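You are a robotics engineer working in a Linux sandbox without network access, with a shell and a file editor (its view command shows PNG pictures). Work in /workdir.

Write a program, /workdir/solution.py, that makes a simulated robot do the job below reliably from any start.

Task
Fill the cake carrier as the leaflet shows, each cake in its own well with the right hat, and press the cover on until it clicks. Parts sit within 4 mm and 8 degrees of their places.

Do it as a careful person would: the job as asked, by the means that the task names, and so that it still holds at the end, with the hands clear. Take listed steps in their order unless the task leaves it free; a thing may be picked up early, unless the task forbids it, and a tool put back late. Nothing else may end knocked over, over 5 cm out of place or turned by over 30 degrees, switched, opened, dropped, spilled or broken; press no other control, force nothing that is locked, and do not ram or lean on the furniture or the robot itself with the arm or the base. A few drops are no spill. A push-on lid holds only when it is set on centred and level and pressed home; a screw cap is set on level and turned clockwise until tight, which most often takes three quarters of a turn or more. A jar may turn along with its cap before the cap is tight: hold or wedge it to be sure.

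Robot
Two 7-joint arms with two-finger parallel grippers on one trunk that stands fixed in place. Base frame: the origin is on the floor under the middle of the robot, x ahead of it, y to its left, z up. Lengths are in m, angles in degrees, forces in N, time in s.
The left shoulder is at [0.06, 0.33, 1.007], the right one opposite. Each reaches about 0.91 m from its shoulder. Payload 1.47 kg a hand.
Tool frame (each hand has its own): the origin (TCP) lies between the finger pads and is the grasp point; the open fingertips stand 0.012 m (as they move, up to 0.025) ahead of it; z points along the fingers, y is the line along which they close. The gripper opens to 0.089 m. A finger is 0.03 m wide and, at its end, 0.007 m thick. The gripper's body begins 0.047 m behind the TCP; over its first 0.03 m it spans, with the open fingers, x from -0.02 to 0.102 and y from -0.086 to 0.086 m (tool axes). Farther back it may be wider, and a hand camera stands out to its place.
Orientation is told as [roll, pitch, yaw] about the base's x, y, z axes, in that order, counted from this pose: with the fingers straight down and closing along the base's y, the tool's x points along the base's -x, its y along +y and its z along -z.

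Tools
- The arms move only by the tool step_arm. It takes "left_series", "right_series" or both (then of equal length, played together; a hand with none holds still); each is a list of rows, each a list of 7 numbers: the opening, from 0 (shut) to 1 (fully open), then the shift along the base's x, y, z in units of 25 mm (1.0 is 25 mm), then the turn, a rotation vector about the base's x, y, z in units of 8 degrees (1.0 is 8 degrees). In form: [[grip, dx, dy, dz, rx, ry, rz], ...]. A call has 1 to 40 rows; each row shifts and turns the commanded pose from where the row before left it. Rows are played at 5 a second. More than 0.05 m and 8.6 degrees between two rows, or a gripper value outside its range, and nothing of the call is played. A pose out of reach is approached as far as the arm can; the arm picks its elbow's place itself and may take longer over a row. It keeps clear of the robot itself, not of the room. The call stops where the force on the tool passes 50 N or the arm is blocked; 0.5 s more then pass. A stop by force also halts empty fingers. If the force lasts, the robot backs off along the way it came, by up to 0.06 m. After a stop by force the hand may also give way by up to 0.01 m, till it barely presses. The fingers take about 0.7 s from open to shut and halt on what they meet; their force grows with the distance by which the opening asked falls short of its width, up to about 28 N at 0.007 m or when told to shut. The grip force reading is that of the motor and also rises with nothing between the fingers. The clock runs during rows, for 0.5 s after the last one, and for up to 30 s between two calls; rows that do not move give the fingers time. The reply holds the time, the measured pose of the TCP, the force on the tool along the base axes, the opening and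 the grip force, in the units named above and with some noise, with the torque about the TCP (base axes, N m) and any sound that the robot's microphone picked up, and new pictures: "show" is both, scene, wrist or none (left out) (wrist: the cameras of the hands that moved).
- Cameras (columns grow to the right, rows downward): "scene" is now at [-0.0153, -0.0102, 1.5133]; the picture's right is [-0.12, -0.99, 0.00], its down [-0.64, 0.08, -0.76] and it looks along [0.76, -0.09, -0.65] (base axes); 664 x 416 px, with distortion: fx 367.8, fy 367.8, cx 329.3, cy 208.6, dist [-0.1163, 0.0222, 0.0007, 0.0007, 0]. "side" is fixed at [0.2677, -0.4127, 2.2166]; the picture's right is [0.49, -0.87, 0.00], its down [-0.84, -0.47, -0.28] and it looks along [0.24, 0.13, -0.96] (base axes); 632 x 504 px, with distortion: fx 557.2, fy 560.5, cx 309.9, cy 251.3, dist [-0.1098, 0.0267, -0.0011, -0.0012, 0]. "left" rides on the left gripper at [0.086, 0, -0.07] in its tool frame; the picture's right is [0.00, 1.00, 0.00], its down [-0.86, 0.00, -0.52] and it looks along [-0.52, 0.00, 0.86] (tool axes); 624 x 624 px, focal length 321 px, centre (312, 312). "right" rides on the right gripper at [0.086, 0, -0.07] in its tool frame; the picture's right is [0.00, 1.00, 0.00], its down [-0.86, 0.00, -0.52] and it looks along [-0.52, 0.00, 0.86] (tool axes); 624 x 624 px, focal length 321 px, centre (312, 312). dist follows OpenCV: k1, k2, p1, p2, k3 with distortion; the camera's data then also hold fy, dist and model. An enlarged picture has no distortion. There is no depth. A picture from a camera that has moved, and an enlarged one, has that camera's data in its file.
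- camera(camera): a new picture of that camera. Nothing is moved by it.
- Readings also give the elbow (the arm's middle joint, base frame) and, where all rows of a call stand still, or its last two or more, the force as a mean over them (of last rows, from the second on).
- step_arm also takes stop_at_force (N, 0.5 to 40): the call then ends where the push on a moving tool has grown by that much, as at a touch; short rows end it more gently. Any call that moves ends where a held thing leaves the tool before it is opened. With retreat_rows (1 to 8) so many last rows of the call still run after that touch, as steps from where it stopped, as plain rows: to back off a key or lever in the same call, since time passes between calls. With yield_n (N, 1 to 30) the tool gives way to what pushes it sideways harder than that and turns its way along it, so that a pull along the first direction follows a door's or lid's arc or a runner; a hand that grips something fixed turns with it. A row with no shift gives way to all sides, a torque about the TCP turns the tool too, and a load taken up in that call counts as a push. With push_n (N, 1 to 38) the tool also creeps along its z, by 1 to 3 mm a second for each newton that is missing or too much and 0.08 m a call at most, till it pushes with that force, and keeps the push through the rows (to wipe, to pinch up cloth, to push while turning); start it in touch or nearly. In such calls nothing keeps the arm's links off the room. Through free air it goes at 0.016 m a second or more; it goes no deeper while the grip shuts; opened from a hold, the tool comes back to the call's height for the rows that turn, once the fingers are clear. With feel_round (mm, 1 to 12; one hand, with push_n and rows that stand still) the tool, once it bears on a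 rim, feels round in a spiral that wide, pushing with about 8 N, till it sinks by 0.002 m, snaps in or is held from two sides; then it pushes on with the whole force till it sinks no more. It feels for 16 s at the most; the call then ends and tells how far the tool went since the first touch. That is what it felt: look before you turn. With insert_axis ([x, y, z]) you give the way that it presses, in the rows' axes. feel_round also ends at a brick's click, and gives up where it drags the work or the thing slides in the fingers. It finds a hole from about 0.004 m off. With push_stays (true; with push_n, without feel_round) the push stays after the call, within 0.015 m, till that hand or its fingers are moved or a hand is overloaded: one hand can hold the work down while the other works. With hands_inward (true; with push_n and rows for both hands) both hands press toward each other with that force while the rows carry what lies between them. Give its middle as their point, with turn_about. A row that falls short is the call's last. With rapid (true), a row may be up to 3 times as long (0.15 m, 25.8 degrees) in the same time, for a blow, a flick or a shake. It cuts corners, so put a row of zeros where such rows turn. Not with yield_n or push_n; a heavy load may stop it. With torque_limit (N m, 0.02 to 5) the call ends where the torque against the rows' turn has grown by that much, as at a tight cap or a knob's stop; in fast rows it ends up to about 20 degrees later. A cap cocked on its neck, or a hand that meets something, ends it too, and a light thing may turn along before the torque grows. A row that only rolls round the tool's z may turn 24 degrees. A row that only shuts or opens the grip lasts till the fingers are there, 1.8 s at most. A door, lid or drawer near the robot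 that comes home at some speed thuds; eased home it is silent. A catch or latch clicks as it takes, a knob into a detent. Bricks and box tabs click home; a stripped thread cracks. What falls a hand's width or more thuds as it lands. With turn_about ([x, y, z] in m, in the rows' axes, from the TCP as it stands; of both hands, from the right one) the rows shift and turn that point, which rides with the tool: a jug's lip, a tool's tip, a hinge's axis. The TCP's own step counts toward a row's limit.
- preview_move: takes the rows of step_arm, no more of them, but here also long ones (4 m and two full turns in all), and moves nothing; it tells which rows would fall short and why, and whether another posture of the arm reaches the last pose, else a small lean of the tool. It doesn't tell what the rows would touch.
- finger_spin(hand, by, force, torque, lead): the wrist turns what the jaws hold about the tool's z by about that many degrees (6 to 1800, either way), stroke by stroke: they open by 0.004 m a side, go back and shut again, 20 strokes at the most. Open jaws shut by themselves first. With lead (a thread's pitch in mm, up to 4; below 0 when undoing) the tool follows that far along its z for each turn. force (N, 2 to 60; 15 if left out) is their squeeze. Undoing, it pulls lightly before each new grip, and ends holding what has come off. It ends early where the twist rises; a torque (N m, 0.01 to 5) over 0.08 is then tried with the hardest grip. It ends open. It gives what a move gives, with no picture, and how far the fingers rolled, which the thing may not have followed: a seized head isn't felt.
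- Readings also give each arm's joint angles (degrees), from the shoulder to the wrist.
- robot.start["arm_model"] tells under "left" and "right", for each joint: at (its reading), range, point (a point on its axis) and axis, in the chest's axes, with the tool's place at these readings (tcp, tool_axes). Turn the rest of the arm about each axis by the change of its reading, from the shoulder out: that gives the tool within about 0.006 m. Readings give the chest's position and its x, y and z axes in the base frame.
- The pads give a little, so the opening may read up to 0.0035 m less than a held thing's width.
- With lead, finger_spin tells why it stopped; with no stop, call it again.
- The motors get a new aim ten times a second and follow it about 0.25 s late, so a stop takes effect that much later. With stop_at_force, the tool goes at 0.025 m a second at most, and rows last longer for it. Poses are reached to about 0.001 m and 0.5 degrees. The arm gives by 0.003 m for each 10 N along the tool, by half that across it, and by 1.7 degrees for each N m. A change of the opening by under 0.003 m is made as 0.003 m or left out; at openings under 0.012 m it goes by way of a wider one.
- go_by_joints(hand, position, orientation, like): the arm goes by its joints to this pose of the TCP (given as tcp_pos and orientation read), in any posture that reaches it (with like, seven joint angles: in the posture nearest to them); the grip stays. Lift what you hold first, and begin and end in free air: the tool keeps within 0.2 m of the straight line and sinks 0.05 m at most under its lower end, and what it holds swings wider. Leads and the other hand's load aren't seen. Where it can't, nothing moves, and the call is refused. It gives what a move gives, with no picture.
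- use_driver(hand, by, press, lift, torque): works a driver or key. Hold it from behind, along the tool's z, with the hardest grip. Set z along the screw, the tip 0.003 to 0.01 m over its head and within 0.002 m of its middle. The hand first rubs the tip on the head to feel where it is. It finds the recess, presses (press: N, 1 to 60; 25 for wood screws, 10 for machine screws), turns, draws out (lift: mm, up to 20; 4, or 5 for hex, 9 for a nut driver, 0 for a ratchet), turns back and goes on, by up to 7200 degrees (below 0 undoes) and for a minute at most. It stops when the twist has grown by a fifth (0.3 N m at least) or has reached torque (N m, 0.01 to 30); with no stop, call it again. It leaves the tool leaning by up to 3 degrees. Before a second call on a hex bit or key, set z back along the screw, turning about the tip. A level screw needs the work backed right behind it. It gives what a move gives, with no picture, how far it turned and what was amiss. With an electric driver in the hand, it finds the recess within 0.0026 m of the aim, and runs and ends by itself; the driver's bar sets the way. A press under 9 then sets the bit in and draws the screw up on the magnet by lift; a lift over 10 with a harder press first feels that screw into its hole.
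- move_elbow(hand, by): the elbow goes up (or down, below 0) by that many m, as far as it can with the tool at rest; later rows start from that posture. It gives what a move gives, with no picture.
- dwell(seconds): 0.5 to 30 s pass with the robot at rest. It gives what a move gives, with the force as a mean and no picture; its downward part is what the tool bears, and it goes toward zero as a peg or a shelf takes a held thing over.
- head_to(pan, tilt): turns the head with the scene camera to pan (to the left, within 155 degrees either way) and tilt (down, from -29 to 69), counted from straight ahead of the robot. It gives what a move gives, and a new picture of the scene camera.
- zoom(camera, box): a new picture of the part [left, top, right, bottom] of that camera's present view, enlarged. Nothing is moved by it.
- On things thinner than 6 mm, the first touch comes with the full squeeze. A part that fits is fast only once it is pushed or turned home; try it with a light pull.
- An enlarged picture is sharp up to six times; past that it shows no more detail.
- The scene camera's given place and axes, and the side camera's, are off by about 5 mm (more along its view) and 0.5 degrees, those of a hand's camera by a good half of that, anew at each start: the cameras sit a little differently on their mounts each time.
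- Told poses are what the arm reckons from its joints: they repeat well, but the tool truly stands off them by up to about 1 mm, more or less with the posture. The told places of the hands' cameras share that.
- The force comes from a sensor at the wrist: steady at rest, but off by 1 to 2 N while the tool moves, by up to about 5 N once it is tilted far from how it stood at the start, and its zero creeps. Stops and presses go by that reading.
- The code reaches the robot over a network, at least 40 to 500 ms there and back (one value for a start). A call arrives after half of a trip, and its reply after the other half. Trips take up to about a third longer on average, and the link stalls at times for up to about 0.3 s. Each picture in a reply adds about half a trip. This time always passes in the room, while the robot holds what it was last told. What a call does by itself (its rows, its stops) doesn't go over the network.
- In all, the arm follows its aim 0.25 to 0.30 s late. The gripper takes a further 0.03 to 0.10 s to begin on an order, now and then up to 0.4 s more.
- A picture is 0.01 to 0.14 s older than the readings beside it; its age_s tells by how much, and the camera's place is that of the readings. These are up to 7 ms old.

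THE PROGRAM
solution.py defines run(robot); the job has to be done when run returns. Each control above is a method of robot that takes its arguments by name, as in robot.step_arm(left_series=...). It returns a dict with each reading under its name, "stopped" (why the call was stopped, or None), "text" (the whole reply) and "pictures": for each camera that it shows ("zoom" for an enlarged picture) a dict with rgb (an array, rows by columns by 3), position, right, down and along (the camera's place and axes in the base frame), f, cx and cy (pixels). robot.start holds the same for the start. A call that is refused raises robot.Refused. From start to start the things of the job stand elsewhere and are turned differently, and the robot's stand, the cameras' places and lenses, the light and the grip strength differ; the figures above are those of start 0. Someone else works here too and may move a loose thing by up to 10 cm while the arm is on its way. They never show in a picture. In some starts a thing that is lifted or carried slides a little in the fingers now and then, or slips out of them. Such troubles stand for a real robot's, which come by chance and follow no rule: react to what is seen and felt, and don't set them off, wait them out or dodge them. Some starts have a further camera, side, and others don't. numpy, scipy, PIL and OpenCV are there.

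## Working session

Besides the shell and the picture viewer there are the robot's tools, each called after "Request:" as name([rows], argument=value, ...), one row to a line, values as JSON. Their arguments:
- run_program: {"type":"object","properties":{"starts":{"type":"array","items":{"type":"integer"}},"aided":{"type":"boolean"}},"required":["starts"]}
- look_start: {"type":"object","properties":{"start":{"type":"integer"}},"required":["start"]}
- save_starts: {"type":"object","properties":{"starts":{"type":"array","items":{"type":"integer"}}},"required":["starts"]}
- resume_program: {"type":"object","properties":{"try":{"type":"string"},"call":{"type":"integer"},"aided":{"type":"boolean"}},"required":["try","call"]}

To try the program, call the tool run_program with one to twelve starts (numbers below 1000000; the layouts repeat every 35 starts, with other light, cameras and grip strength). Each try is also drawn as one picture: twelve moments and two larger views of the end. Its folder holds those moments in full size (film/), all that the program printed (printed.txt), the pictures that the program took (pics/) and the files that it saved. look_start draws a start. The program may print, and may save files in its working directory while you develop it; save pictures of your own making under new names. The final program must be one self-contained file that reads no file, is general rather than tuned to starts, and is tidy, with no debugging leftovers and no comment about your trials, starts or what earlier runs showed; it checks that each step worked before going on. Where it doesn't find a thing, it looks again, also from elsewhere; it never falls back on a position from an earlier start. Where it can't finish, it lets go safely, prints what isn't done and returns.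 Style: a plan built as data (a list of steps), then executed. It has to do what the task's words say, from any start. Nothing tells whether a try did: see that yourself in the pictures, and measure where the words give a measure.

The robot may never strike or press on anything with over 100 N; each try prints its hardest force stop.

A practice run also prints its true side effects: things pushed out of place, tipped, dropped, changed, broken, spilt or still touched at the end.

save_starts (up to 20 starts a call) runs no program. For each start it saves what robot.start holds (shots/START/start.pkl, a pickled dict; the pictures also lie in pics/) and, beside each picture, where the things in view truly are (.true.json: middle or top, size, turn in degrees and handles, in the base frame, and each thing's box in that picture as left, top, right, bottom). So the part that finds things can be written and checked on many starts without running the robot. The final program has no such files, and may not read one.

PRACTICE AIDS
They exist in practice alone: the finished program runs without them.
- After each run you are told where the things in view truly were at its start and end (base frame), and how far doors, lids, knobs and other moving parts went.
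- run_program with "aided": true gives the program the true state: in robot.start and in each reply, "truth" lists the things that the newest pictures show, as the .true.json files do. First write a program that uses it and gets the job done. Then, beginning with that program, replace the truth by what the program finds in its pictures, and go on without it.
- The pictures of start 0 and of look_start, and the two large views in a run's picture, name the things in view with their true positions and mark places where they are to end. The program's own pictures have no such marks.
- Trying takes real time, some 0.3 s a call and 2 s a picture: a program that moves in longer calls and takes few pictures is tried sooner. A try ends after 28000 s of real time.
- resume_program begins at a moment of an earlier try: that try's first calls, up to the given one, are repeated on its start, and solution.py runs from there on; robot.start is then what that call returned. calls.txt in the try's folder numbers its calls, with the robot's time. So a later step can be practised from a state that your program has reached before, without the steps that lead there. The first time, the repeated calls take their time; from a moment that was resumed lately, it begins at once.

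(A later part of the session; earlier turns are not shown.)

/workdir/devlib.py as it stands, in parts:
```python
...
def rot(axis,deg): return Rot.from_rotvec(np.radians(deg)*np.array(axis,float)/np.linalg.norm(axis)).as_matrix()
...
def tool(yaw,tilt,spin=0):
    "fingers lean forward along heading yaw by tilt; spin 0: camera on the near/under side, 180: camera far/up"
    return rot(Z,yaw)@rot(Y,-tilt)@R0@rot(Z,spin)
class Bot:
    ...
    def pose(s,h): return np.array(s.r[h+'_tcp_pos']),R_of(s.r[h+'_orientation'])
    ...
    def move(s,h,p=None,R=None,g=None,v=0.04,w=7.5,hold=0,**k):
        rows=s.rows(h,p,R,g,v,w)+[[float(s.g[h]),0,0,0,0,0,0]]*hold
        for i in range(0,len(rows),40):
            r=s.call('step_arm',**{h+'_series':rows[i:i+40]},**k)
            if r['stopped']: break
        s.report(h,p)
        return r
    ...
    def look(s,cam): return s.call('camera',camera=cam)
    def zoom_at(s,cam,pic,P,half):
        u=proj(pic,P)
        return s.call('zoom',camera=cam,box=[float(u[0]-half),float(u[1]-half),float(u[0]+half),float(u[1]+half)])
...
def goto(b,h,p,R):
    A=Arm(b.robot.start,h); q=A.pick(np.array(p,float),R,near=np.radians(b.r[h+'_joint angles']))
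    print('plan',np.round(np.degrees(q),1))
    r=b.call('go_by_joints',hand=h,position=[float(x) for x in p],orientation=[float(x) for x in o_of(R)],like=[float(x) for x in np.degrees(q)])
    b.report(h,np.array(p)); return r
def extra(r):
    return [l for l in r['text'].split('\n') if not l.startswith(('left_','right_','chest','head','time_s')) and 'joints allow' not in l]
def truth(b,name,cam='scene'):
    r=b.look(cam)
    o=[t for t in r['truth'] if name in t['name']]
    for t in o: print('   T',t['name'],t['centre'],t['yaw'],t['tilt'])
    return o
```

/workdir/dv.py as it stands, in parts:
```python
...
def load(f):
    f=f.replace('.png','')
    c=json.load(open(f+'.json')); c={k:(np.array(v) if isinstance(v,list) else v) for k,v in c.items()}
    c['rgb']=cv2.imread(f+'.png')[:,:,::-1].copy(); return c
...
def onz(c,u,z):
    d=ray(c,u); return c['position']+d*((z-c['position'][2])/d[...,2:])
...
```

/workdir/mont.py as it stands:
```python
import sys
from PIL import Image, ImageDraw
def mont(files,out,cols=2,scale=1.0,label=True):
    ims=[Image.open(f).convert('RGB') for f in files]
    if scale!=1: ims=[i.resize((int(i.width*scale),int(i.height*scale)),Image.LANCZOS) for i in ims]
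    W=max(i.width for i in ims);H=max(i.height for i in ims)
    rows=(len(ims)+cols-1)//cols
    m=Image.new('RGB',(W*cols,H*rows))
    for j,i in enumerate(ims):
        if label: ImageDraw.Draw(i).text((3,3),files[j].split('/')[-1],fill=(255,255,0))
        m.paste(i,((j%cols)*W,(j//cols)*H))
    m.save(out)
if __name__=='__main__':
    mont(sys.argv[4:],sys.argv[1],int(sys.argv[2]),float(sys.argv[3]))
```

View /workdir/pics/m.png

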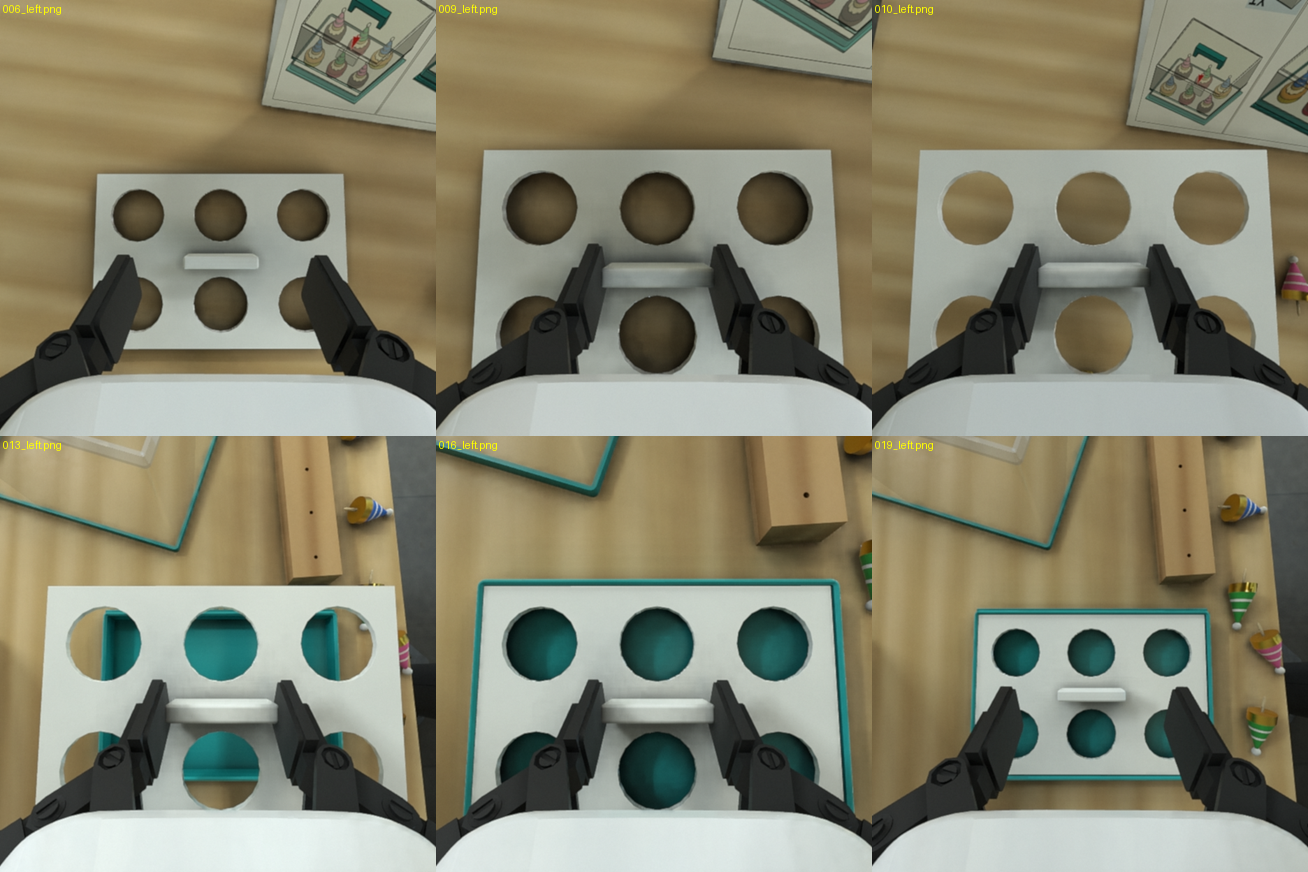

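```bash
cd /workdir
cat > exp.py <<'E'
W=0.0888
def run(robot):
    b=Bot(robot)
    b.move('left',b.pose('left')[0]+[0,0,0.05])
    R=tool(0,15,180); c=np.array([0.526,0.294,0.744+0.028+0.016])+[-0.004,0,0]
    goto(b,'left',c+[0,0,0.08],R)
    b.move('left',c,R,g=0.066/W,v=0.02,show='wrist')
    for w in (0.052,0.051,0.050,0.049,0.048):
        b.move('left',g=0.060/W,hold=2)
        r=b.move('left',g=w/W,hold=4); print(w,extra(r))
    b.look('left')
    r=b.move('left',c+[0,0,0.05],R,v=0.01,show='wrist');print(extra(r))
    truth(b,'lemon')
    b.move('left',c,R,v=0.01)
    b.move('left',g=0.066/W,hold=2)
    b.move('left',c+[0,0,0.05],R,v=0.01,show='wrist')
E
cat kin.py devlib.py exp.py > solution.py
```

```text
(no output)
```

Request:
resume_program(try="006_start4", call=17, aided=true)

```text
start 4: the program ran to its end; ended at 61 s after 19 calls; force stops 0; side effects: none; picture: runs/007_start4/film.png
truly, at the start (base frame, m): teal carrier base middle [0.659, -0.071, 0.751], turned 177.0 degrees; white six well insert middle [0.774, 0.298, 0.761], turned -84.0 degrees; lemon bite cake middle [0.628, 0.291, 0.767], turned -17.0 degrees; blue hat pick middle [0.486, -0.261, 0.75], turned 105.0 degrees; red velvet bite cake middle [0.483, 0.375, 0.766], turned -114.0 degrees; green hat pick middle [0.497, -0.16, 0.75], turned -2.0 degrees; chocolate bite cake middle [0.618, 0.392, 0.767], turned 1.0 degrees; pink hat pick middle [0.765, 0.072, 0.75], turned -90.0 degrees; chocolate bite cake middle [0.607, 0.205, 0.767], turned -90.0 degrees; pink hat pick middle [0.472, -0.107, 0.75], turned -11.0 degrees; red velvet bite cake middle [0.513, 0.162, 0.767], turned -154.0 degrees; green hat pick middle [0.49, -0.028, 0.751], turned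 1.0 degrees; lemon bite cake middle [0.526, 0.294, 0.767], turned -90.0 degrees; blue hat pick middle [0.486, -0.362, 0.75], turned 134.0 degrees; clear carrier cover middle [0.784, -0.353, 0.811], turned 160.0 degrees; small baking sheet middle [0.567, 0.293, 0.742], turned -90.0 degrees
truly, at the end (base frame, m): teal carrier base middle [0.659, -0.071, 0.751], turned 177.0 degrees; white six well insert middle [0.66, -0.071, 0.765], turned 177.0 degrees; lemon bite cake middle [0.628, 0.291, 0.767], turned -17.0 degrees; blue hat pick middle [0.486, -0.261, 0.75], turned 105.0 degrees; red velvet bite cake middle [0.483, 0.375, 0.766], turned -114.0 degrees; green hat pick middle [0.497, -0.16, 0.75], turned -2.0 degrees; chocolate bite cake middle [0.618, 0.392, 0.767], turned 1.0 degrees; pink hat pick middle [0.765, 0.072, 0.75], turned -90.0 degrees; chocolate bite cake middle [0.607, 0.205, 0.767], turned -90.0 degrees; pink hat pick middle [0.472, -0.107, 0.75], turned -11.0 degrees; red velvet bite cake middle [0.513, 0.162, 0.767], turned -154.0 degrees; green hat pick middle [0.49, -0.028, 0.751], turned 1.0 degrees; lemon bite cake middle [0.528, 0.294, 0.767], turned -91.0 degrees; blue hat pick middle [0.486, -0.362, 0.75], turned 134.0 degrees; clear carrier cover middle [0.784, -0.353, 0.811], turned 160.0 degrees; small baking sheet middle [0.567, 0.293, 0.742], turned -90.0 degrees
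 q [-27.3, 13.7, 28.3, 141.6, -29.8, 12.9, 27.9]  
5 39.2 left [0.5221, 0.2931, 0.788] [0.0, 14.9, -179.9] F [-0.1, 0.6, -0.4] w 0.0524 0.1 q [-27.3, 13.7, 28.3, 141.6, -29.8, 12.9, 27.9]  
0.052 []
6 40.7 left [0.5221, 0.293, 0.788] [0.0, 14.9, -179.9] F [-0.2, 0.5, -0.2] w 0.0604 0.1 q [-27.3, 13.7, 28.3, 141.6, -29.8, 12.9, 27.9]  
7 42.6 left [0.5221, 0.2931, 0.788] [0.0, 14.9, -179.9] F [0.0, 0.4, -0.2] w 0.0511 0.0 q [-27.3, 13.7, 28.3, 141.6, -29.8, 12.9, 27.9]  
0.051 []
8 44.1 left [0.5221, 0.2931, 0.788] [0.0, 14.9, -179.9] F [-0.3, 0.3, -0.2] w 0.0604 0.1 q [-27.3, 13.7, 28.3, 141.6, -29.8, 12.9, 27.9]  
9 45.9 left [0.5222, 0.293, 0.7881] [0.0, 14.9, -179.9] F [0.0, 0.4, -0.1] w 0.0507 1.0 q [-27.3, 13.7, 28.3, 141.6, -29.8, 12.9, 27.9]  
0.05 []
10 47.5 left [0.5222, 0.293, 0.7881] [0.0, 14.9, -179.9] F [-0.1, 0.5, -0.2] w 0.0604 0.0 q [-27.3, 13.7, 28.3, 141.6, -29.8, 12.9, 27.9]  
STOPPED stopped in row 5 (left hand): the held thing left the tool; the commanded pose is now the measured one
11 49.2 left [0.5217, 0.293, 0.7878] [-0.1, 14.9, -180.0] F [-0.1, 0.3, -0.7] w 0.0496 0.8 q [-27.1, 13.7, 28.2, 141.7, -30.0, 12.8, 28.1]  
0.049 ['stopped in row 5 (left hand): the held thing left the tool; the commanded pose is now the measured one']
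12 50.7 left [0.5217, 0.293, 0.7878] [-0.1, 14.9, -180.0] F [0.1, 0.5, -0.4] w 0.0604 0.0 q [-27.1, 13.7, 28.2, 141.7, -30.0, 12.8, 28.1]  
STOPPED stopped in row 5 (left hand): the held thing left the tool; the commanded pose is now the measured one
13 53.0 left [0.5215, 0.293, 0.7879] [-0.1, 14.8, -179.9] F [-0.5, 0.6, 0.1] w 0.0488 1.2 q [-27.2, 13.6, 28.3, 141.7, -29.9, 12.9, 28.1]  
0.048 ['stopped in row 5 (left hand): the held thing left the tool; the commanded pose is now the measured one']
15 55.1 left [0.5218, 0.2938, 0.838] [-0.1, 14.9, -179.9] F [-0.2, 0.4, -0.8] w 0.0488 0.9 q [-34.2, 4.3, 38.1, 142.1, -10.8, 19.9, 13.3] err [-0.2 -0.2 -0. ] 
[]
   T lemon bite cake [0.628, 0.291, 0.767] -17.0 0
   T lemon bite cake [0.528, 0.293, 0.817] -91.0 0
17 57.3 left [0.522, 0.2943, 0.7881] [-0.1, 14.9, -179.9] F [-0.1, 0.5, -0.6] w 0.0488 1.0 q [-27.0, 13.6, 27.9, 141.7, -29.5, 12.8, 27.6] err [0.  0.3 0.1] 
18 58.7 left [0.5219, 0.2943, 0.7881] [-0.1, 14.9, 179.6] F [-0.1, 0.4, -0.2] w 0.0663 0.1 q [-27.3, 13.7, 28.2, 141.7, -29.3, 12.8, 26.8]  
19 60.4 left [0.5219, 0.2941, 0.8384] [0.5, 15.3, -179.8] F [0.2, 0.3, -0.5] w 0.0663 0.0 q [-34.9, 4.1, 38.7, 142.6, -9.4, 19.1, 12.0] err [-0.1  0.1  0.4]
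```

```bash
cd /workdir; cat > exp.py <<'E'
W=0.0888
def run(robot):
    b=Bot(robot)
    b.move('left',b.pose('left')[0]+[0,0,0.05])
    for cc,ws in (([0.526,0.294],(0.047,0.045)),([0.628,0.291],(0.043,0.041)),([0.607,0.205],(0.038,0.035))):
        R=tool(0,15,180); c=np.array([*cc,0.744+0.028+0.016])+[-0.004,0,0]
        goto(b,'left',c+[0,0,0.06],R)
        b.move('left',c,R,g=0.066/W,v=0.02)
        for w in ws:
            r=b.move('left',g=w/W,hold=5); print(w,extra(r))
            r=b.move('left',c+[0,0,0.02],R,v=0.01);print(extra(r))
            b.move('left',c,R,v=0.01)
            b.move('left',g=0.066/W,hold=2)
        b.move('left',c+[0,0,0.06],R,v=0.02,show='wrist')
E
cat kin.py devlib.py exp.py > solution.py
```

```text
(no output)
```

Request:
resume_program(try="006_start4", call=17, aided=true)

```text
start 4: the program ran to its end; ended at 83 s after 34 calls; force stops 0; side effects: pc cake3 broken; picture: runs/008_start4/film.png
truly, at the start (base frame, m): teal carrier base middle [0.659, -0.071, 0.751], turned 177.0 degrees; white six well insert middle [0.774, 0.298, 0.761], turned -84.0 degrees; lemon bite cake middle [0.628, 0.291, 0.767], turned -17.0 degrees; blue hat pick middle [0.486, -0.261, 0.75], turned 105.0 degrees; red velvet bite cake middle [0.483, 0.375, 0.766], turned -114.0 degrees; green hat pick middle [0.497, -0.16, 0.75], turned -2.0 degrees; chocolate bite cake middle [0.618, 0.392, 0.767], turned 1.0 degrees; pink hat pick middle [0.765, 0.072, 0.75], turned -90.0 degrees; chocolate bite cake middle [0.607, 0.205, 0.767], turned -90.0 degrees; pink hat pick middle [0.472, -0.107, 0.75], turned -11.0 degrees; red velvet bite cake middle [0.513, 0.162, 0.767], turned -154.0 degrees; green hat pick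 middle [0.49, -0.028, 0.751], turned 1.0 degrees; lemon bite cake middle [0.526, 0.294, 0.767], turned -90.0 degrees; blue hat pick middle [0.486, -0.362, 0.75], turned 134.0 degrees; clear carrier cover middle [0.784, -0.353, 0.811], turned 160.0 degrees; small baking sheet middle [0.567, 0.293, 0.742], turned -90.0 degrees
truly, at the end (base frame, m): teal carrier base middle [0.659, -0.071, 0.751], turned 177.0 degrees; white six well insert middle [0.66, -0.071, 0.765], turned 177.0 degrees; lemon bite cake middle [0.629, 0.291, 0.767], turned -16.0 degrees; blue hat pick middle [0.486, -0.261, 0.75], turned 105.0 degrees; red velvet bite cake middle [0.483, 0.375, 0.766], turned -114.0 degrees; green hat pick middle [0.497, -0.16, 0.75], turned -2.0 degrees; chocolate bite cake middle [0.618, 0.392, 0.767], turned 1.0 degrees; pink hat pick middle [0.765, 0.072, 0.75], turned -90.0 degrees; chocolate bite cake middle [0.609, 0.205, 0.767], turned -91.0 degrees; pink hat pick middle [0.472, -0.107, 0.75], turned -11.0 degrees; red velvet bite cake middle [0.513, 0.162, 0.767], turned -154.0 degrees; green hat pick middle [0.49, -0.028, 0.751], turned 1.0 degrees; lemon bite cake middle [0.526, 0.294, 0.767], turned -91.0 degrees; blue hat pick middle [0.486, -0.362, 0.75], turned 134.0 degrees; clear carrier cover middle [0.784, -0.353, 0.811], turned 160.0 degrees; small baking sheet middle [0.567, 0.293, 0.742], turned -90.0 degrees
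25.7, 3.3, 120.6, -7.8, 19.0, 10.4]  
19 61.5 left [0.6244, 0.2906, 0.7887] [-0.3, 15.0, 179.9] F [0.0, 0.4, 2.2] w 0.0435 4.9 q [0.6, 25.5, 3.3, 120.6, -7.9, 19.1, 10.4]  
0.041 []
20 63.4 left [0.6241, 0.2901, 0.8068] [0.2, 14.8, -180.0] F [0.0, 0.3, -0.8] w 0.0435 4.2 q [-0.4, 23.3, 4.4, 120.3, -6.5, 21.8, 9.1] err [ 0.1 -0.9 -1.2] 
[]
21 64.5 left [0.6244, 0.2916, 0.7886] [-0.1, 15.0, -179.8] F [-0.1, 0.5, -0.4] w 0.0435 4.2 q [0.5, 25.6, 3.2, 120.6, -7.6, 19.0, 10.3] err [0.4 0.6 0.6] 
22 66.0 left [0.6244, 0.2914, 0.7875] [-0.1, 15.0, -179.8] F [0.0, 0.4, -0.2] w 0.0655 0.1 q [0.4, 25.7, 3.4, 120.5, -7.5, 19.0, 10.2]  
23 67.5 left [0.6239, 0.2907, 0.8488] [-0.1, 15.0, -179.8] F [-0.1, 0.3, -0.2] w 0.0655 0.0 q [-0.5, 18.2, 4.8, 119.6, -5.6, 27.4, 8.7] err [-0.1 -0.3  0.8] 
plan [  8.6  17.1   5.  121.1 -10.6  27.6  22. ]
24 68.7 left [0.6032, 0.2048, 0.8479] [-0.1, 15.0, 179.9] F [0.3, 0.4, -0.3] w 0.0655 0.1 q [8.9, 17.2, 4.8, 121.0, -10.6, 27.6, 22.0] err [ 0.2 -0.2 -0.1] 
25 70.0 left [0.6028, 0.2053, 0.7881] [0.0, 14.9, 179.9] F [-0.2, 0.5, -0.2] w 0.0655 0.1 q [10.2, 24.6, 2.8, 122.0, -13.2, 19.3, 24.4] err [-0.2  0.3  0.1] 
26 72.1 left [0.6038, 0.2052, 0.7896] [0.0, 15.1, 179.9] F [0.3, 0.3, 2.3] w 0.0412 8.1 q [10.2, 24.4, 2.8, 122.0, -13.3, 19.4, 24.5]  
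0.038 []
27 73.2 left [0.6019, 0.205, 0.8065] [0.0, 14.9, 179.9] F [0.0, 0.6, -0.4] w 0.0412 7.8 q [9.7, 22.0, 3.5, 122.2, -12.4, 21.8, 23.7] err [-1.1  0.  -1.5] 
[]
28 74.3 left [0.6038, 0.2051, 0.7895] [0.0, 15.1, 180.0] F [0.5, 0.2, 2.0] w 0.0412 8.2 q [10.3, 24.5, 2.7, 121.9, -13.2, 19.4, 24.4] err [0.8 0.1 1.5] 
29 76.0 left [0.6028, 0.2051, 0.7874] [0.0, 15.1, -179.5] F [-0.1, 0.5, -0.3] w 0.0655 0.1 q [10.6, 24.6, 2.4, 122.1, -13.4, 19.0, 25.2]  
30 78.1 left [0.6033, 0.2048, 0.7891] [0.0, 15.2, -179.5] F [0.6, 0.5, 2.4] w 0.0388 9.1 q [10.7, 24.4, 2.3, 122.1, -13.4, 19.1, 25.3]  
0.035 []
31 79.2 left [0.6021, 0.2051, 0.8059] [0.0, 14.6, 179.9] F [0.0, 0.7, -0.6] w 0.0384 9.5 q [9.6, 22.1, 3.6, 121.9, -12.1, 22.1, 23.4] err [-0.9  0.1 -2.1] 
[]
32 80.3 left [0.6038, 0.2054, 0.7892] [0.0, 15.3, 180.0] F [0.2, 0.5, 0.9] w 0.0384 9.4 q [10.4, 24.4, 2.5, 122.1, -13.3, 19.0, 24.6] err [0.8 0.4 1.2] 
33 82.0 left [0.6036, 0.2054, 0.7892] [0.0, 15.3, 180.0] F [0.1, 0.4, 0.0] w 0.0659 0.0 q [10.4, 24.4, 2.5, 122.1, -13.3, 19.0, 24.6]  
34 83.2 left [0.6028, 0.2042, 0.8476] [0.1, 14.9, 179.9] F [-0.2, 0.6, 0.1] w 0.0659 0.0 q [9.0, 17.2, 4.7, 121.1, -10.2, 27.6, 21.7] err [-0.2 -0.8 -0.4]
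```

```bash
cd /workdir; sed 's/ q \[.*//' runs/008_start4/printed.txt | grep -v '^\[\]' | cut -c1-150
```

```text
1 31.4 left [0.6594, -0.066, 0.9229] [-0.1, 34.7, 87.1] F [0.2, 0.0, -0.6] w 0.0804 0.1
plan [ -3.8   1.9   8.3 142.   -4.   21.2   8. ]
2 34.1 left [0.5218, 0.2945, 0.848] [-0.2, 15.0, -180.0] F [0.1, 0.1, -0.4] w 0.0804 0.0
3 35.5 left [0.5223, 0.2934, 0.7878] [0.2, 15.1, -180.0] F [-0.1, 0.2, -0.1] w 0.0663 0.0
4 37.6 left [0.522, 0.2933, 0.7886] [0.2, 15.1, -180.0] F [0.1, 0.1, 1.4] w 0.0481 1.9
0.047 []
5 38.7 left [0.5212, 0.2941, 0.8079] [0.3, 15.0, -180.0] F [-0.2, 0.4, -1.2] w 0.0481 1.5
6 39.8 left [0.5231, 0.2937, 0.7881] [-0.3, 15.1, 179.9] F [-0.4, 0.4, 0.5] w 0.0481 1.4
7 41.3 left [0.5229, 0.2938, 0.7881] [-0.3, 15.1, 179.9] F [-0.1, 0.5, -0.1] w 0.0655 0.0
8 43.6 left [0.5228, 0.2937, 0.7889] [-0.3, 15.1, 179.9] F [0.6, 0.5, 1.5] w 0.046 2.9
0.045 []
9 44.7 left [0.5221, 0.2939, 0.8071] [0.2, 14.9, -179.9] F [0.1, 0.2, -0.8] w 0.046 2.9
10 46.5 left [0.5222, 0.2941, 0.7885] [-0.3, 14.9, 179.9] F [-0.5, 0.6, 2.2] w 0.046 3.2
11 48.2 left [0.5218, 0.2952, 0.7867] [-0.3, 14.9, 179.9] F [0.1, 0.5, -0.1] w 0.0655 0.0
12 49.7 left [0.5211, 0.2941, 0.848] [0.3, 15.1, -179.9] F [-0.3, 0.4, -0.5] w 0.0655 0.1
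plan [ -0.   18.2   4.2 119.7  -5.   27.2   8. ]
13 51.9 left [0.6236, 0.2909, 0.8475] [0.2, 15.1, -180.0] F [-0.4, 0.2, -0.2] w 0.0655 0.1
14 53.1 left [0.6237, 0.2915, 0.7889] [-0.3, 15.0, 179.9] F [-0.1, 0.4, -0.2] w 0.0655 0.0
15 55.4 left [0.6237, 0.2914, 0.7894] [-0.3, 15.0, 179.9] F [-0.1, 0.3, 1.2] w 0.0448 4.1
0.043 []
16 56.5 left [0.6238, 0.2911, 0.8077] [0.3, 15.0, -180.0] F [0.3, 0.1, -0.6] w 0.0448 3.0
17 57.6 left [0.6246, 0.2906, 0.7888] [-0.3, 15.0, 179.9] F [0.5, 0.3, 1.3] w 0.0448 3.4
18 59.3 left [0.6242, 0.2907, 0.7877] [-0.3, 15.0, 179.9] F [0.2, 0.4, -0.3] w 0.0659 0.1
19 61.5 left [0.6244, 0.2906, 0.7887] [-0.3, 15.0, 179.9] F [0.0, 0.4, 2.2] w 0.0435 4.9
0.041 []
20 63.4 left [0.6241, 0.2901, 0.8068] [0.2, 14.8, -180.0] F [0.0, 0.3, -0.8] w 0.0435 4.2
21 64.5 left [0.6244, 0.2916, 0.7886] [-0.1, 15.0, -179.8] F [-0.1, 0.5, -0.4] w 0.0435 4.2
22 66.0 left [0.6244, 0.2914, 0.7875] [-0.1, 15.0, -179.8] F [0.0, 0.4, -0.2] w 0.0655 0.1
23 67.5 left [0.6239, 0.2907, 0.8488] [-0.1, 15.0, -179.8] F [-0.1, 0.3, -0.2] w 0.0655 0.0
plan [  8.6  17.1   5.  121.1 -10.6  27.6  22. ]
24 68.7 left [0.6032, 0.2048, 0.8479] [-0.1, 15.0, 179.9] F [0.3, 0.4, -0.3] w 0.0655 0.1
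25 70.0 left [0.6028, 0.2053, 0.7881] [0.0, 14.9, 179.9] F [-0.2, 0.5, -0.2] w 0.0655 0.1
26 72.1 left [0.6038, 0.2052, 0.7896] [0.0, 15.1, 179.9] F [0.3, 0.3, 2.3] w 0.0412 8.1
0.038 []
27 73.2 left [0.6019, 0.205, 0.8065] [0.0, 14.9, 179.9] F [0.0, 0.6, -0.4] w 0.0412 7.8
28 74.3 left [0.6038, 0.2051, 0.7895] [0.0, 15.1, 180.0] F [0.5, 0.2, 2.0] w 0.0412 8.2
29 76.0 left [0.6028, 0.2051, 0.7874] [0.0, 15.1, -179.5] F [-0.1, 0.5, -0.3] w 0.0655 0.1
30 78.1 left [0.6033, 0.2048, 0.7891] [0.0, 15.2, -179.5] F [0.6, 0.5, 2.4] w 0.0388 9.1
0.035 []
31 79.2 left [0.6021, 0.2051, 0.8059] [0.0, 14.6, 179.9] F [0.0, 0.7, -0.6] w 0.0384 9.5
32 80.3 left [0.6038, 0.2054, 0.7892] [0.0, 15.3, 180.0] F [0.2, 0.5, 0.9] w 0.0384 9.4
33 82.0 left [0.6036, 0.2054, 0.7892] [0.0, 15.3, 180.0] F [0.1, 0.4, 0.0] w 0.0659 0.0
34 83.2 left [0.6028, 0.2042, 0.8476] [0.1, 14.9, 179.9] F [-0.2, 0.6, 0.1] w 0.0659 0.0
```

```bash
cd /workdir
python3 - <<'E'
from dv import *
c=load('runs/004_start4/pics/004_zoom')
a=onz(c,np.array([242,410])/.8,0.7575);p=onz(c,np.array([230,119])/.8,0.744);print(a,p,np.degrees(np.arctan2(*(p-a)[1::-1])))
c=load('runs/004_start4/pics/003_right')
a=onz(c,np.array([112,235])/.8,0.7575);p=onz(c,np.array([116,162])/.8,0.744);print(a,p,np.degrees(np.arctan2(*(p-a)[1::-1])))
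E
cat > exp.py <<'E'
W=0.0888
def ahead(w): return 0.055*np.cos(np.arcsin((w/2-0.009)/0.055))-0.030
def run(robot):
    b=Bot(robot)
    b.move('left',b.pose('left')[0]+[0,0,0.05])
    base=np.array([0.66,-0.071,0])
    for cc,well in (([0.526,0.294],[-0.075,0.04,0]),([0.628,0.291],[-0.075,-0.04,0])):
        R=tool(0,25,180); tip=np.array([*cc,0.744+0.028])-R[:,2]*-0.000
        c=tip-R[:,2]*ahead(0.046)
        c=c+[0.003,0,-0.002]
        goto(b,'left',c+[0,0,0.06],R)
        b.move('left',c,R,g=0.066/W,v=0.02)
        b.move('left',g=0.0445/W,hold=3)
        b.move('left',c+[0,0,0.08],R,v=0.02)
        Q=rot(Z,-40); c2=base+rot(Z,-3)@well+Q@(c-[*cc,0]); R2=Q@R
        goto(b,'left',c2+[0,0,0.07],R2); b.look('left')
        b.move('left',c2+[0,0,0.025],R2,v=0.02)
        b.move('left',c2+[0,0,-0.003],R2,v=0.005,stop_at_force=3,show='wrist'); truth(b,'lemon')
        b.move('left',g=0.060/W,hold=2)
        b.move('left',c2+[0,0,0.08],R2,v=0.02,show='wrist'); truth(b,'lemon')
    goto(b,'left',[0.35,0.3,1.0],tool(0,10,180))
E
cat kin.py devlib.py exp.py > solution.py
```

```text
[ 0.5177 -0.2622  0.7575] [ 0.4588 -0.2647  0.744 ] -177.54593723336885
[ 0.5154 -0.3635  0.7575] [ 0.4576 -0.3671  0.744 ] -176.38892431115278
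```

Request:
resume_program(try="006_start4", call=17, aided=true)

```text
start 4: the program ran to its end; ended at 67 s after 26 calls; force stops 0; side effects: none; picture: runs/009_start4/film.png
truly, at the start (base frame, m): teal carrier base middle [0.659, -0.071, 0.751], turned 177.0 degrees; white six well insert middle [0.774, 0.298, 0.761], turned -84.0 degrees; lemon bite cake middle [0.628, 0.291, 0.767], turned -17.0 degrees; blue hat pick middle [0.486, -0.261, 0.75], turned 105.0 degrees; red velvet bite cake middle [0.483, 0.375, 0.766], turned -114.0 degrees; green hat pick middle [0.497, -0.16, 0.75], turned -2.0 degrees; chocolate bite cake middle [0.618, 0.392, 0.767], turned 1.0 degrees; pink hat pick middle [0.765, 0.072, 0.75], turned -90.0 degrees; chocolate bite cake middle [0.607, 0.205, 0.767], turned -90.0 degrees; pink hat pick middle [0.472, -0.107, 0.75], turned -11.0 degrees; red velvet bite cake middle [0.513, 0.162, 0.767], turned -154.0 degrees; green hat pick middle [0.49, -0.028, 0.751], turned 1.0 degrees; lemon bite cake middle [0.526, 0.294, 0.767], turned -90.0 degrees; blue hat pick middle [0.486, -0.362, 0.75], turned 134.0 degrees; clear carrier cover middle [0.784, -0.353, 0.811], turned 160.0 degrees; small baking sheet middle [0.567, 0.293, 0.742], turned -90.0 degrees
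truly, at the end (base frame, m): teal carrier base middle [0.659, -0.071, 0.751], turned 177.0 degrees; white six well insert middle [0.66, -0.071, 0.765], turned 177.0 degrees; lemon bite cake middle [0.583, -0.108, 0.767], turned -56.0 degrees; blue hat pick middle [0.486, -0.261, 0.75], turned 105.0 degrees; red velvet bite cake middle [0.483, 0.375, 0.766], turned -114.0 degrees; green hat pick middle [0.497, -0.16, 0.75], turned -2.0 degrees; chocolate bite cake middle [0.618, 0.392, 0.767], turned 1.0 degrees; pink hat pick middle [0.765, 0.072, 0.75], turned -90.0 degrees; chocolate bite cake middle [0.607, 0.205, 0.767], turned -90.0 degrees; pink hat pick middle [0.472, -0.107, 0.75], turned -11.0 degrees; red velvet bite cake middle [0.513, 0.162, 0.767], turned -154.0 degrees; green hat pick middle [0.49, -0.028, 0.751], turned 1.0 degrees; lemon bite cake middle [0.586, -0.026, 0.767], turned -131.0 degrees; blue hat pick middle [0.486, -0.362, 0.75], turned 134.0 degrees; clear carrier cover middle [0.784, -0.353, 0.811], turned 160.0 degrees; small baking sheet middle [0.567, 0.293, 0.742], turned -90.0 degrees
T lemon bite cake [0.586, -0.026, 0.767] -131.0 0
11 46.4 left [0.5814, -0.0224, 0.792] [-0.1, 25.0, 140.2] F [0.0, 0.4, -0.1] w 0.0604 0.2 q [20.6, 33.5, 12.3, 113.3, -15.4, 9.5, 4.3]  
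12 48.0 left [0.5827, -0.023, 0.8715] [-0.1, 25.1, 140.2] F [0.1, 0.2, -0.5] w 0.0604 0.2 q [16.3, 24.4, 17.9, 112.5, -11.2, 19.6, 1.0] err [ 0.7 -0.2  0.5] 
   T lemon bite cake [0.628, 0.291, 0.767] -17.0 0
   T lemon bite cake [0.586, -0.026, 0.767] -131.0 0
plan [  2.3  15.2   1.2 129.1  -9.2  10.9  12. ]
14 50.3 left [0.6217, 0.2893, 0.8507] [0.0, 24.8, 179.9] F [-0.3, 0.5, -0.3] w 0.0604 0.0 q [3.3, 15.3, 0.4, 128.9, -8.5, 11.2, 11.6] err [ 0.5 -1.7 -0.3] 
15 52.4 left [0.6208, 0.2926, 0.7916] [0.0, 25.1, 179.9] F [0.0, 0.6, -0.3] w 0.0663 0.0 q [5.0, 23.7, -2.3, 129.5, -10.6, 1.8, 13.4] err [-0.4  1.6  0.6] 
16 54.1 left [0.6208, 0.2928, 0.792] [0.0, 25.2, 179.9] F [0.0, 0.9, 0.6] w 0.0456 2.6 q [4.9, 23.6, -2.3, 129.5, -10.5, 1.7, 13.4]  
17 55.8 left [0.6212, 0.2907, 0.8717] [0.1, 24.9, -179.7] F [-0.3, 0.4, -0.9] w 0.0456 2.3 q [2.6, 12.5, 1.2, 128.5, -7.8, 14.3, 11.2] err [-0.  -0.3  0.7] 
plan [ 28.   32.3  12.9 101.  -15.   22.9  10. ]
18 57.3 left [0.5778, -0.103, 0.8608] [-0.4, 24.8, 139.9] F [-0.1, 0.1, -0.5] w 0.0456 3.2 q [27.5, 32.5, 13.5, 100.7, -16.6, 23.4, 11.3] err [-0.  -0.4 -0.2] 
20 58.8 left [0.5781, -0.1024, 0.817] [0.5, 25.4, 140.1] F [0.0, 0.2, -0.8] w 0.0456 3.6 q [28.2, 37.0, 12.0, 101.8, -17.8, 17.0, 12.1] err [0.3 0.2 1. ] 
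STOPPED stopped in row 6 (left hand): the force on the tool changed by as much as was asked; the commanded pose now lies on the row's line, as far along as the tool got
21 60.9 left [0.5781, -0.1025, 0.7917] [0.1, 25.1, 140.0] F [0.0, 0.4, -0.6] w 0.0456 2.8 q [29.7, 40.0, 10.2, 101.2, -18.9, 14.9, 13.2] err [0.3 0.1 3.7] 
   T lemon bite cake [0.584, -0.108, 0.767] -56.0 1
   T lemon bite cake [0.586, -0.026, 0.767] -131.0 0
23 62.6 left [0.5782, -0.1026, 0.7918] [0.1, 25.1, 140.0] F [0.2, 0.2, -0.4] w 0.0604 0.2 q [29.7, 40.0, 10.2, 101.2, -18.9, 14.9, 13.2]  
24 64.1 left [0.5776, -0.1016, 0.8711] [0.0, 24.7, 140.0] F [0.0, 0.5, -0.9] w 0.0604 0.1 q [26.7, 31.4, 14.4, 100.7, -15.5, 24.6, 10.1] err [-0.2  1.   0.1] 
   T lemon bite cake [0.583, -0.108, 0.767] -56.0 0
   T lemon bite cake [0.586, -0.026, 0.767] -131.0 0
plan [  8.  -46.6  -1.  152.   -2.2  64.6   8. ]
26 67.0 left [0.3501, 0.3003, 1.0003] [0.1, 9.9, -179.9] F [0.0, 0.3, -0.2] w 0.0604 0.0 q [7.6, -46.5, -0.8, 151.9, -1.9, 64.7, 7.7] err [0.1 0.3 0.3]
```

```bash
cd /workdir; sed 's/ q \[[^]]*\]//' runs/009_start4/printed.txt | grep -v '^\[\]' | cut -c1-150 | head -20;  python3 mont.py pics/m.png 3 0.7 $(ls runs/009_start4/pics/*_left.png | tail -6); tail -3 runs/009_start4/calls.txt
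```

```text
1 31.4 left [0.6593, -0.0658, 0.9229] [-0.1, 34.7, 87.1] F [0.1, 0.2, -0.5] w 0.0804 0.1 err [ 0.  -0.4  0.6] 
plan [  2.6  -0.6   0.3 150.3 -13.4   5.5  16. ]
2 34.1 left [0.5191, 0.2943, 0.8517] [0.0, 25.0, -180.0] F [0.3, -0.1, -0.1] w 0.0804 0.0 err [-0.1  0.3  0.7] 
3 35.5 left [0.5194, 0.2939, 0.791] [0.0, 25.1, -179.9] F [-0.2, 0.3, -0.3] w 0.0663 0.0 err [ 0.2 -0.1 -0. ] 
4 37.5 left [0.5194, 0.2937, 0.7916] [0.0, 25.2, -179.9] F [-0.6, 0.6, 2.3] w 0.0456 3.6  
5 39.0 left [0.5192, 0.2942, 0.8698] [0.2, 24.7, -179.9] F [0.4, 0.5, -0.9] w 0.0456 3.2 err [-0.   0.2 -1.2] 
plan [ 17.5  25.3  16.5 112.9 -10.2  18.1   0. ]
6 40.7 left [0.5818, -0.0232, 0.861] [0.2, 24.9, 140.0] F [-0.1, 0.4, -0.7] w 0.0456 3.1 err [-0.2 -0.4 -0. ] 
8 42.4 left [0.5823, -0.0228, 0.8163] [-0.2, 25.2, 139.7] F [-0.2, 0.1, -0.7] w 0.0456 2.9 err [ 0.3 -0.   0.3] 
STOPPED stopped in row 6 (left hand): the force on the tool changed by as much as was asked; the commanded pose now lies on the row's line, as far alo
9 44.5 left [0.5826, -0.0235, 0.7921] [-0.1, 25.0, 140.2] F [0.0, 0.5, 0.0] w 0.0456 2.8 err [ 0.6 -0.7  4.1] 
   T lemon bite cake [0.628, 0.291, 0.767] -17.0 0
   T lemon bite cake [0.586, -0.026, 0.767] -131.0 0
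11 46.4 left [0.5814, -0.0224, 0.792] [-0.1, 25.0, 140.2] F [0.0, 0.4, -0.1] w 0.0604 0.2  
12 48.0 left [0.5827, -0.023, 0.8715] [-0.1, 25.1, 140.2] F [0.1, 0.2, -0.5] w 0.0604 0.2 err [ 0.7 -0.2  0.5] 
   T lemon bite cake [0.628, 0.291, 0.767] -17.0 0
   T lemon bite cake [0.586, -0.026, 0.767] -131.0 0
plan [  2.3  15.2   1.2 129.1  -9.2  10.9  12. ]
14 50.3 left [0.6217, 0.2893, 0.8507] [0.0, 24.8, 179.9] F [-0.3, 0.5, -0.3] w 0.0604 0.0 err [ 0.5 -1.7 -0.3] 
15 52.4 left [0.6208, 0.2926, 0.7916] [0.0, 25.1, 179.9] F [0.0, 0.6, -0.3] w 0.0663 0.0 err [-0.4  1.6  0.6] 
41 64.1 s step_arm
42 64.4 s camera
43 67.0 s go_by_joints
```

View /workdir/pics/m.png

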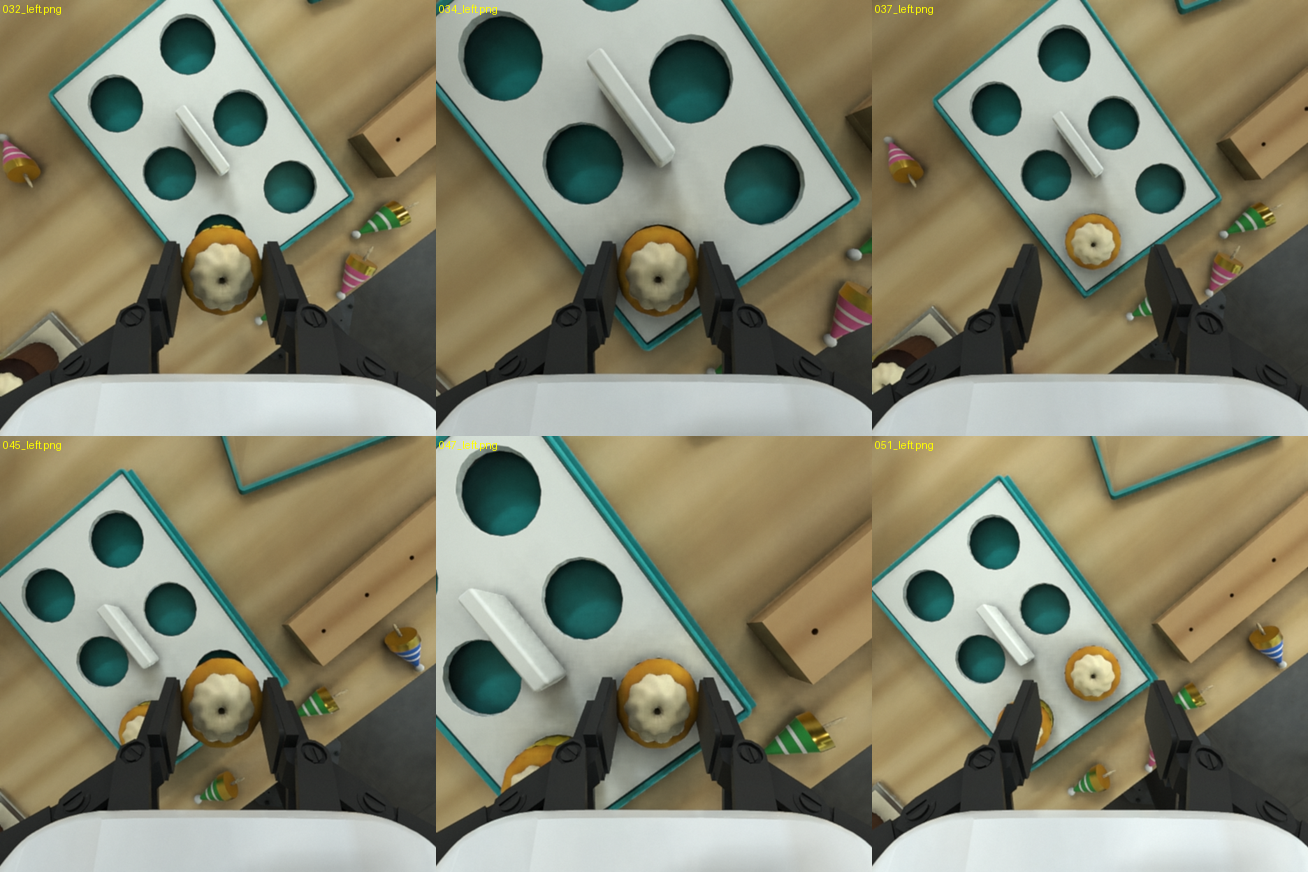

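```bash
cd /workdir
cat > exp.py <<'E'
W=0.0888
def ahead(w): return 0.055*np.cos(np.arcsin((w/2-0.009)/0.055))-0.030
def run(robot):
    b=Bot(robot)
    for cen,h,al,spin,Tu,cake,az in (([0.486,-0.261,0.7505],182.5,27,0,0.008,[0.586,-0.026],30),([0.486,-0.362,0.7505],183.6,58,180,0.002,[0.583,-0.108],10)):
        a=rot(Z,h)@rot(Y,13.3)@X; o=np.array(cen)-0.015*a; v=rot(Z,h)@rot(Y,13.3)@Z
        R=tool(h-180,al,spin)
        T=o+Tu*a; zt=0.741+0.015*np.sin(np.radians(al)); T=T+v*(zt-T[2])/v[2]
        c=T-R[:,2]*ahead(0.025)
        print('Tv',(T-o)@v)
        goto(b,'right',c+[0,0,0.07],R)
        b.move('right',c+[0,0,0.012],R,g=0.042/W,v=0.02,show='wrist')
        b.move('right',c-[0,0,0.004],R,v=0.003,stop_at_force=3)
        c1=b.pose('right')[0]; print('touch',c1-c)
        b.move('right',c1+[0,0,0.0015],R)
        b.move('right',g=0.018/W,hold=3,show='wrist')
        c1,R1=b.pose('right')
        b.move('right',c+[0,0,0.1],R,v=0.02,show='wrist'); truth(b,'blue')
        oh=R1.T@(o-c1); ah=R1.T@a
        beta=103.3-al
        R2=tool(az,beta,180-spin); print('axis',R2@ah)
        top=np.array([*cake,0.790]); c2=top-R2@oh
        goto(b,'right',c2+[0,0,0.07],R2); r=b.look('right')
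        b.move('right',c2+[0,0,0.022],R2,v=0.02); b.move('right',c2+[0,0,0.022],R2); r=b.look('right'); b.zoom_at('right',r['pictures']['right'],top+[0,0,0.02],100); truth(b,'blue')
        r=b.move('right',c2+[0,0,-0.002],R2,v=0.003,stop_at_force=2.5); print(extra(r)); truth(b,'blue')
        r=b.look('right'); b.zoom_at('right',r['pictures']['right'],top+[0,0,0.01],100)
        r=b.move('right',g=0.04/W,hold=3); print(extra(r)); truth(b,'blue')
        p=b.pose('right')[0]
        b.move('right',p-R2[:,2]*0.04+[0,0,0.04],R2,v=0.02)
        r=b.look('right'); b.zoom_at('right',r['pictures']['right'],top+[0,0,0.01],70); truth(b,'blue'); truth(b,'lemon')
        b.move('right',p-R2[:,2]*0.04+[0,0,0.12],R2)
E
cat kin.py devlib.py exp.py > solution.py
```

```text
(no output)
```

Request:
resume_program(try="009_start4", call=43, aided=true)

```text
start 4: the program crashed; ended at 79 s after 8 calls; force stops 0; side effects: pc hat0 is still touched; picture: runs/010_start4/film.png
truly, at the start (base frame, m): teal carrier base middle [0.659, -0.071, 0.751], turned 177.0 degrees; white six well insert middle [0.774, 0.298, 0.761], turned -84.0 degrees; lemon bite cake middle [0.628, 0.291, 0.767], turned -17.0 degrees; blue hat pick middle [0.486, -0.261, 0.75], turned 105.0 degrees; red velvet bite cake middle [0.483, 0.375, 0.766], turned -114.0 degrees; green hat pick middle [0.497, -0.16, 0.75], turned -2.0 degrees; chocolate bite cake middle [0.618, 0.392, 0.767], turned 1.0 degrees; pink hat pick middle [0.765, 0.072, 0.75], turned -90.0 degrees; chocolate bite cake middle [0.607, 0.205, 0.767], turned -90.0 degrees; pink hat pick middle [0.472, -0.107, 0.75], turned -11.0 degrees; red velvet bite cake middle [0.513, 0.162, 0.767], turned -154.0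 degrees; green hat pick middle [0.49, -0.028, 0.751], turned 1.0 degrees; lemon bite cake middle [0.526, 0.294, 0.767], turned -90.0 degrees; blue hat pick middle [0.486, -0.362, 0.75], turned 134.0 degrees; clear carrier cover middle [0.784, -0.353, 0.811], turned 160.0 degrees; small baking sheet middle [0.567, 0.293, 0.742], turned -90.0 degrees
truly, at the end (base frame, m): teal carrier base middle [0.659, -0.071, 0.751], turned 177.0 degrees; white six well insert middle [0.66, -0.071, 0.765], turned 177.0 degrees; lemon bite cake middle [0.584, -0.107, 0.767], turned -57.0 degrees; blue hat pick middle [0.485, -0.261, 0.85], turned 105.0 degrees; red velvet bite cake middle [0.483, 0.375, 0.766], turned -114.0 degrees; green hat pick middle [0.497, -0.16, 0.75], turned -2.0 degrees; chocolate bite cake middle [0.618, 0.392, 0.767], turned 1.0 degrees; pink hat pick middle [0.765, 0.072, 0.75], turned -90.0 degrees; chocolate bite cake middle [0.607, 0.205, 0.767], turned -90.0 degrees; pink hat pick middle [0.472, -0.107, 0.75], turned -11.0 degrees; red velvet bite cake middle [0.513, 0.162, 0.767], turned -154.0 degrees; green hat pick middle [0.49, -0.028, 0.751], turned 1.0 degrees; lemon bite cake middle [0.587, -0.027, 0.767], turned -130.0 degrees; blue hat pick middle [0.486, -0.362, 0.75], turned 134.0 degrees; clear carrier cover middle [0.784, -0.353, 0.811], turned 160.0 degrees; pick block middle [0.557, -0.324, 0.752], turned -89.0 degrees
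Tv -0.004419013589918489
plan [   3.6   -3.3   -0.8  156.1  -39.7    0.3 -140. ]
1 70.2 right [0.4823, -0.2611, 0.8398] [-0.1, -26.8, 2.6] F [-0.2, -0.5, 0.7] w 0.0887 0.1 q [7.6, -3.3, -4.7, 155.9, -40.0, 0.7, -139.9] err [-0.2  0.1 -0.2] 
2 71.6 right [0.4828, -0.2605, 0.7819] [0.0, -27.2, 2.5] F [-0.1, -0.4, 0.4] w 0.042 0.0 q [0.2, 12.1, -0.7, 140.0, -117.5, -1.7, -65.2] err [ 0.3  0.7 -0.1] 
STOPPED stopped in row 6 (right hand): the force on the tool changed by as much as was asked; the commanded pose now lies on the row's line, as far along as the tool got
3 73.8 right [0.4828, -0.2614, 0.7683] [0.0, -27.1, 2.5] F [0.2, -0.5, 0.9] w 0.042 0.0 q [-4.5, 14.9, 4.9, 138.2, -125.8, 0.2, -56.7] err [ 0.3 -0.2  2.3] 
touch [ 0.00026701 -0.00024863 -0.00168569]
4 74.7 right [0.4829, -0.2615, 0.7691] [0.0, -27.1, 2.4] F [-0.1, -0.3, 0.6] w 0.042 0.1 q [-4.2, 14.7, 4.6, 138.3, -125.3, 0.1, -57.1] err [ 0.1 -0.1 -0.7] 
5 76.6 right [0.4829, -0.2618, 0.7699] [0.0, -27.2, 2.4] F [0.0, -0.4, 0.5] w 0.0239 14.6 q [-4.1, 14.6, 4.5, 138.3, -125.1, 0.0, -57.4]  
6 78.6 right [0.4817, -0.2609, 0.8698] [0.1, -26.9, 2.5] F [0.1, -0.5, 0.1] w 0.0239 14.8 q [16.7, -10.0, -10.9, 156.8, -26.6, 6.9, -151.4] err [-0.8  0.3 -0.2] 
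   T blue hat pick [0.485, -0.261, 0.851] 105.0 103
   T blue hat pick [0.486, -0.362, 0.75] 134.0 103
axis [-3.87195148e-03 -2.74194093e-04  9.99992466e-01]
plan [ 12.1  42.8  20.2 135.6   0.6 -72.7 -14. ]
Traceback (most recent call last):
  File "solution.py", line 148, in run
    goto(b,'right',c2+[0,0,0.07],R2); r=b.look('right')
    ~~~~^^^^^^^^^^^^^^^^^^^^^^^^^^^^
  File "solution.py", line 117, in goto
    r=b.call('go_by_joints',hand=h,position=[float(x) for x in p],orientation=[float(x) for x in o_of(R)],like=[float(x) for x in np.degrees(q)])
  File "solution.py", line 79, in call
    r=getattr(s.robot,name)(**k); s.n+=1
Refused: it found no way there; nothing moved
```

```bash
cd /workdir; sed -i 's|        goto(b,.right.,c2+\[0,0,0.07\],R2); r=b.look|        goto(b,"right",[0.5,-0.25,1.0],tool(0,30,180-spin)); goto(b,"right",c2+[0,0,0.07],R2); r=b.look|; s|        goto(b,.right.,c+\[0,0,0.07\],R)|        goto(b,"right",[0.5,-0.3,1.0],tool(0,30,spin)); goto(b,"right",c+[0,0,0.07],R)|' exp.py; cat kin.py devlib.py exp.py > solution.py
```

```text
(no output)
```

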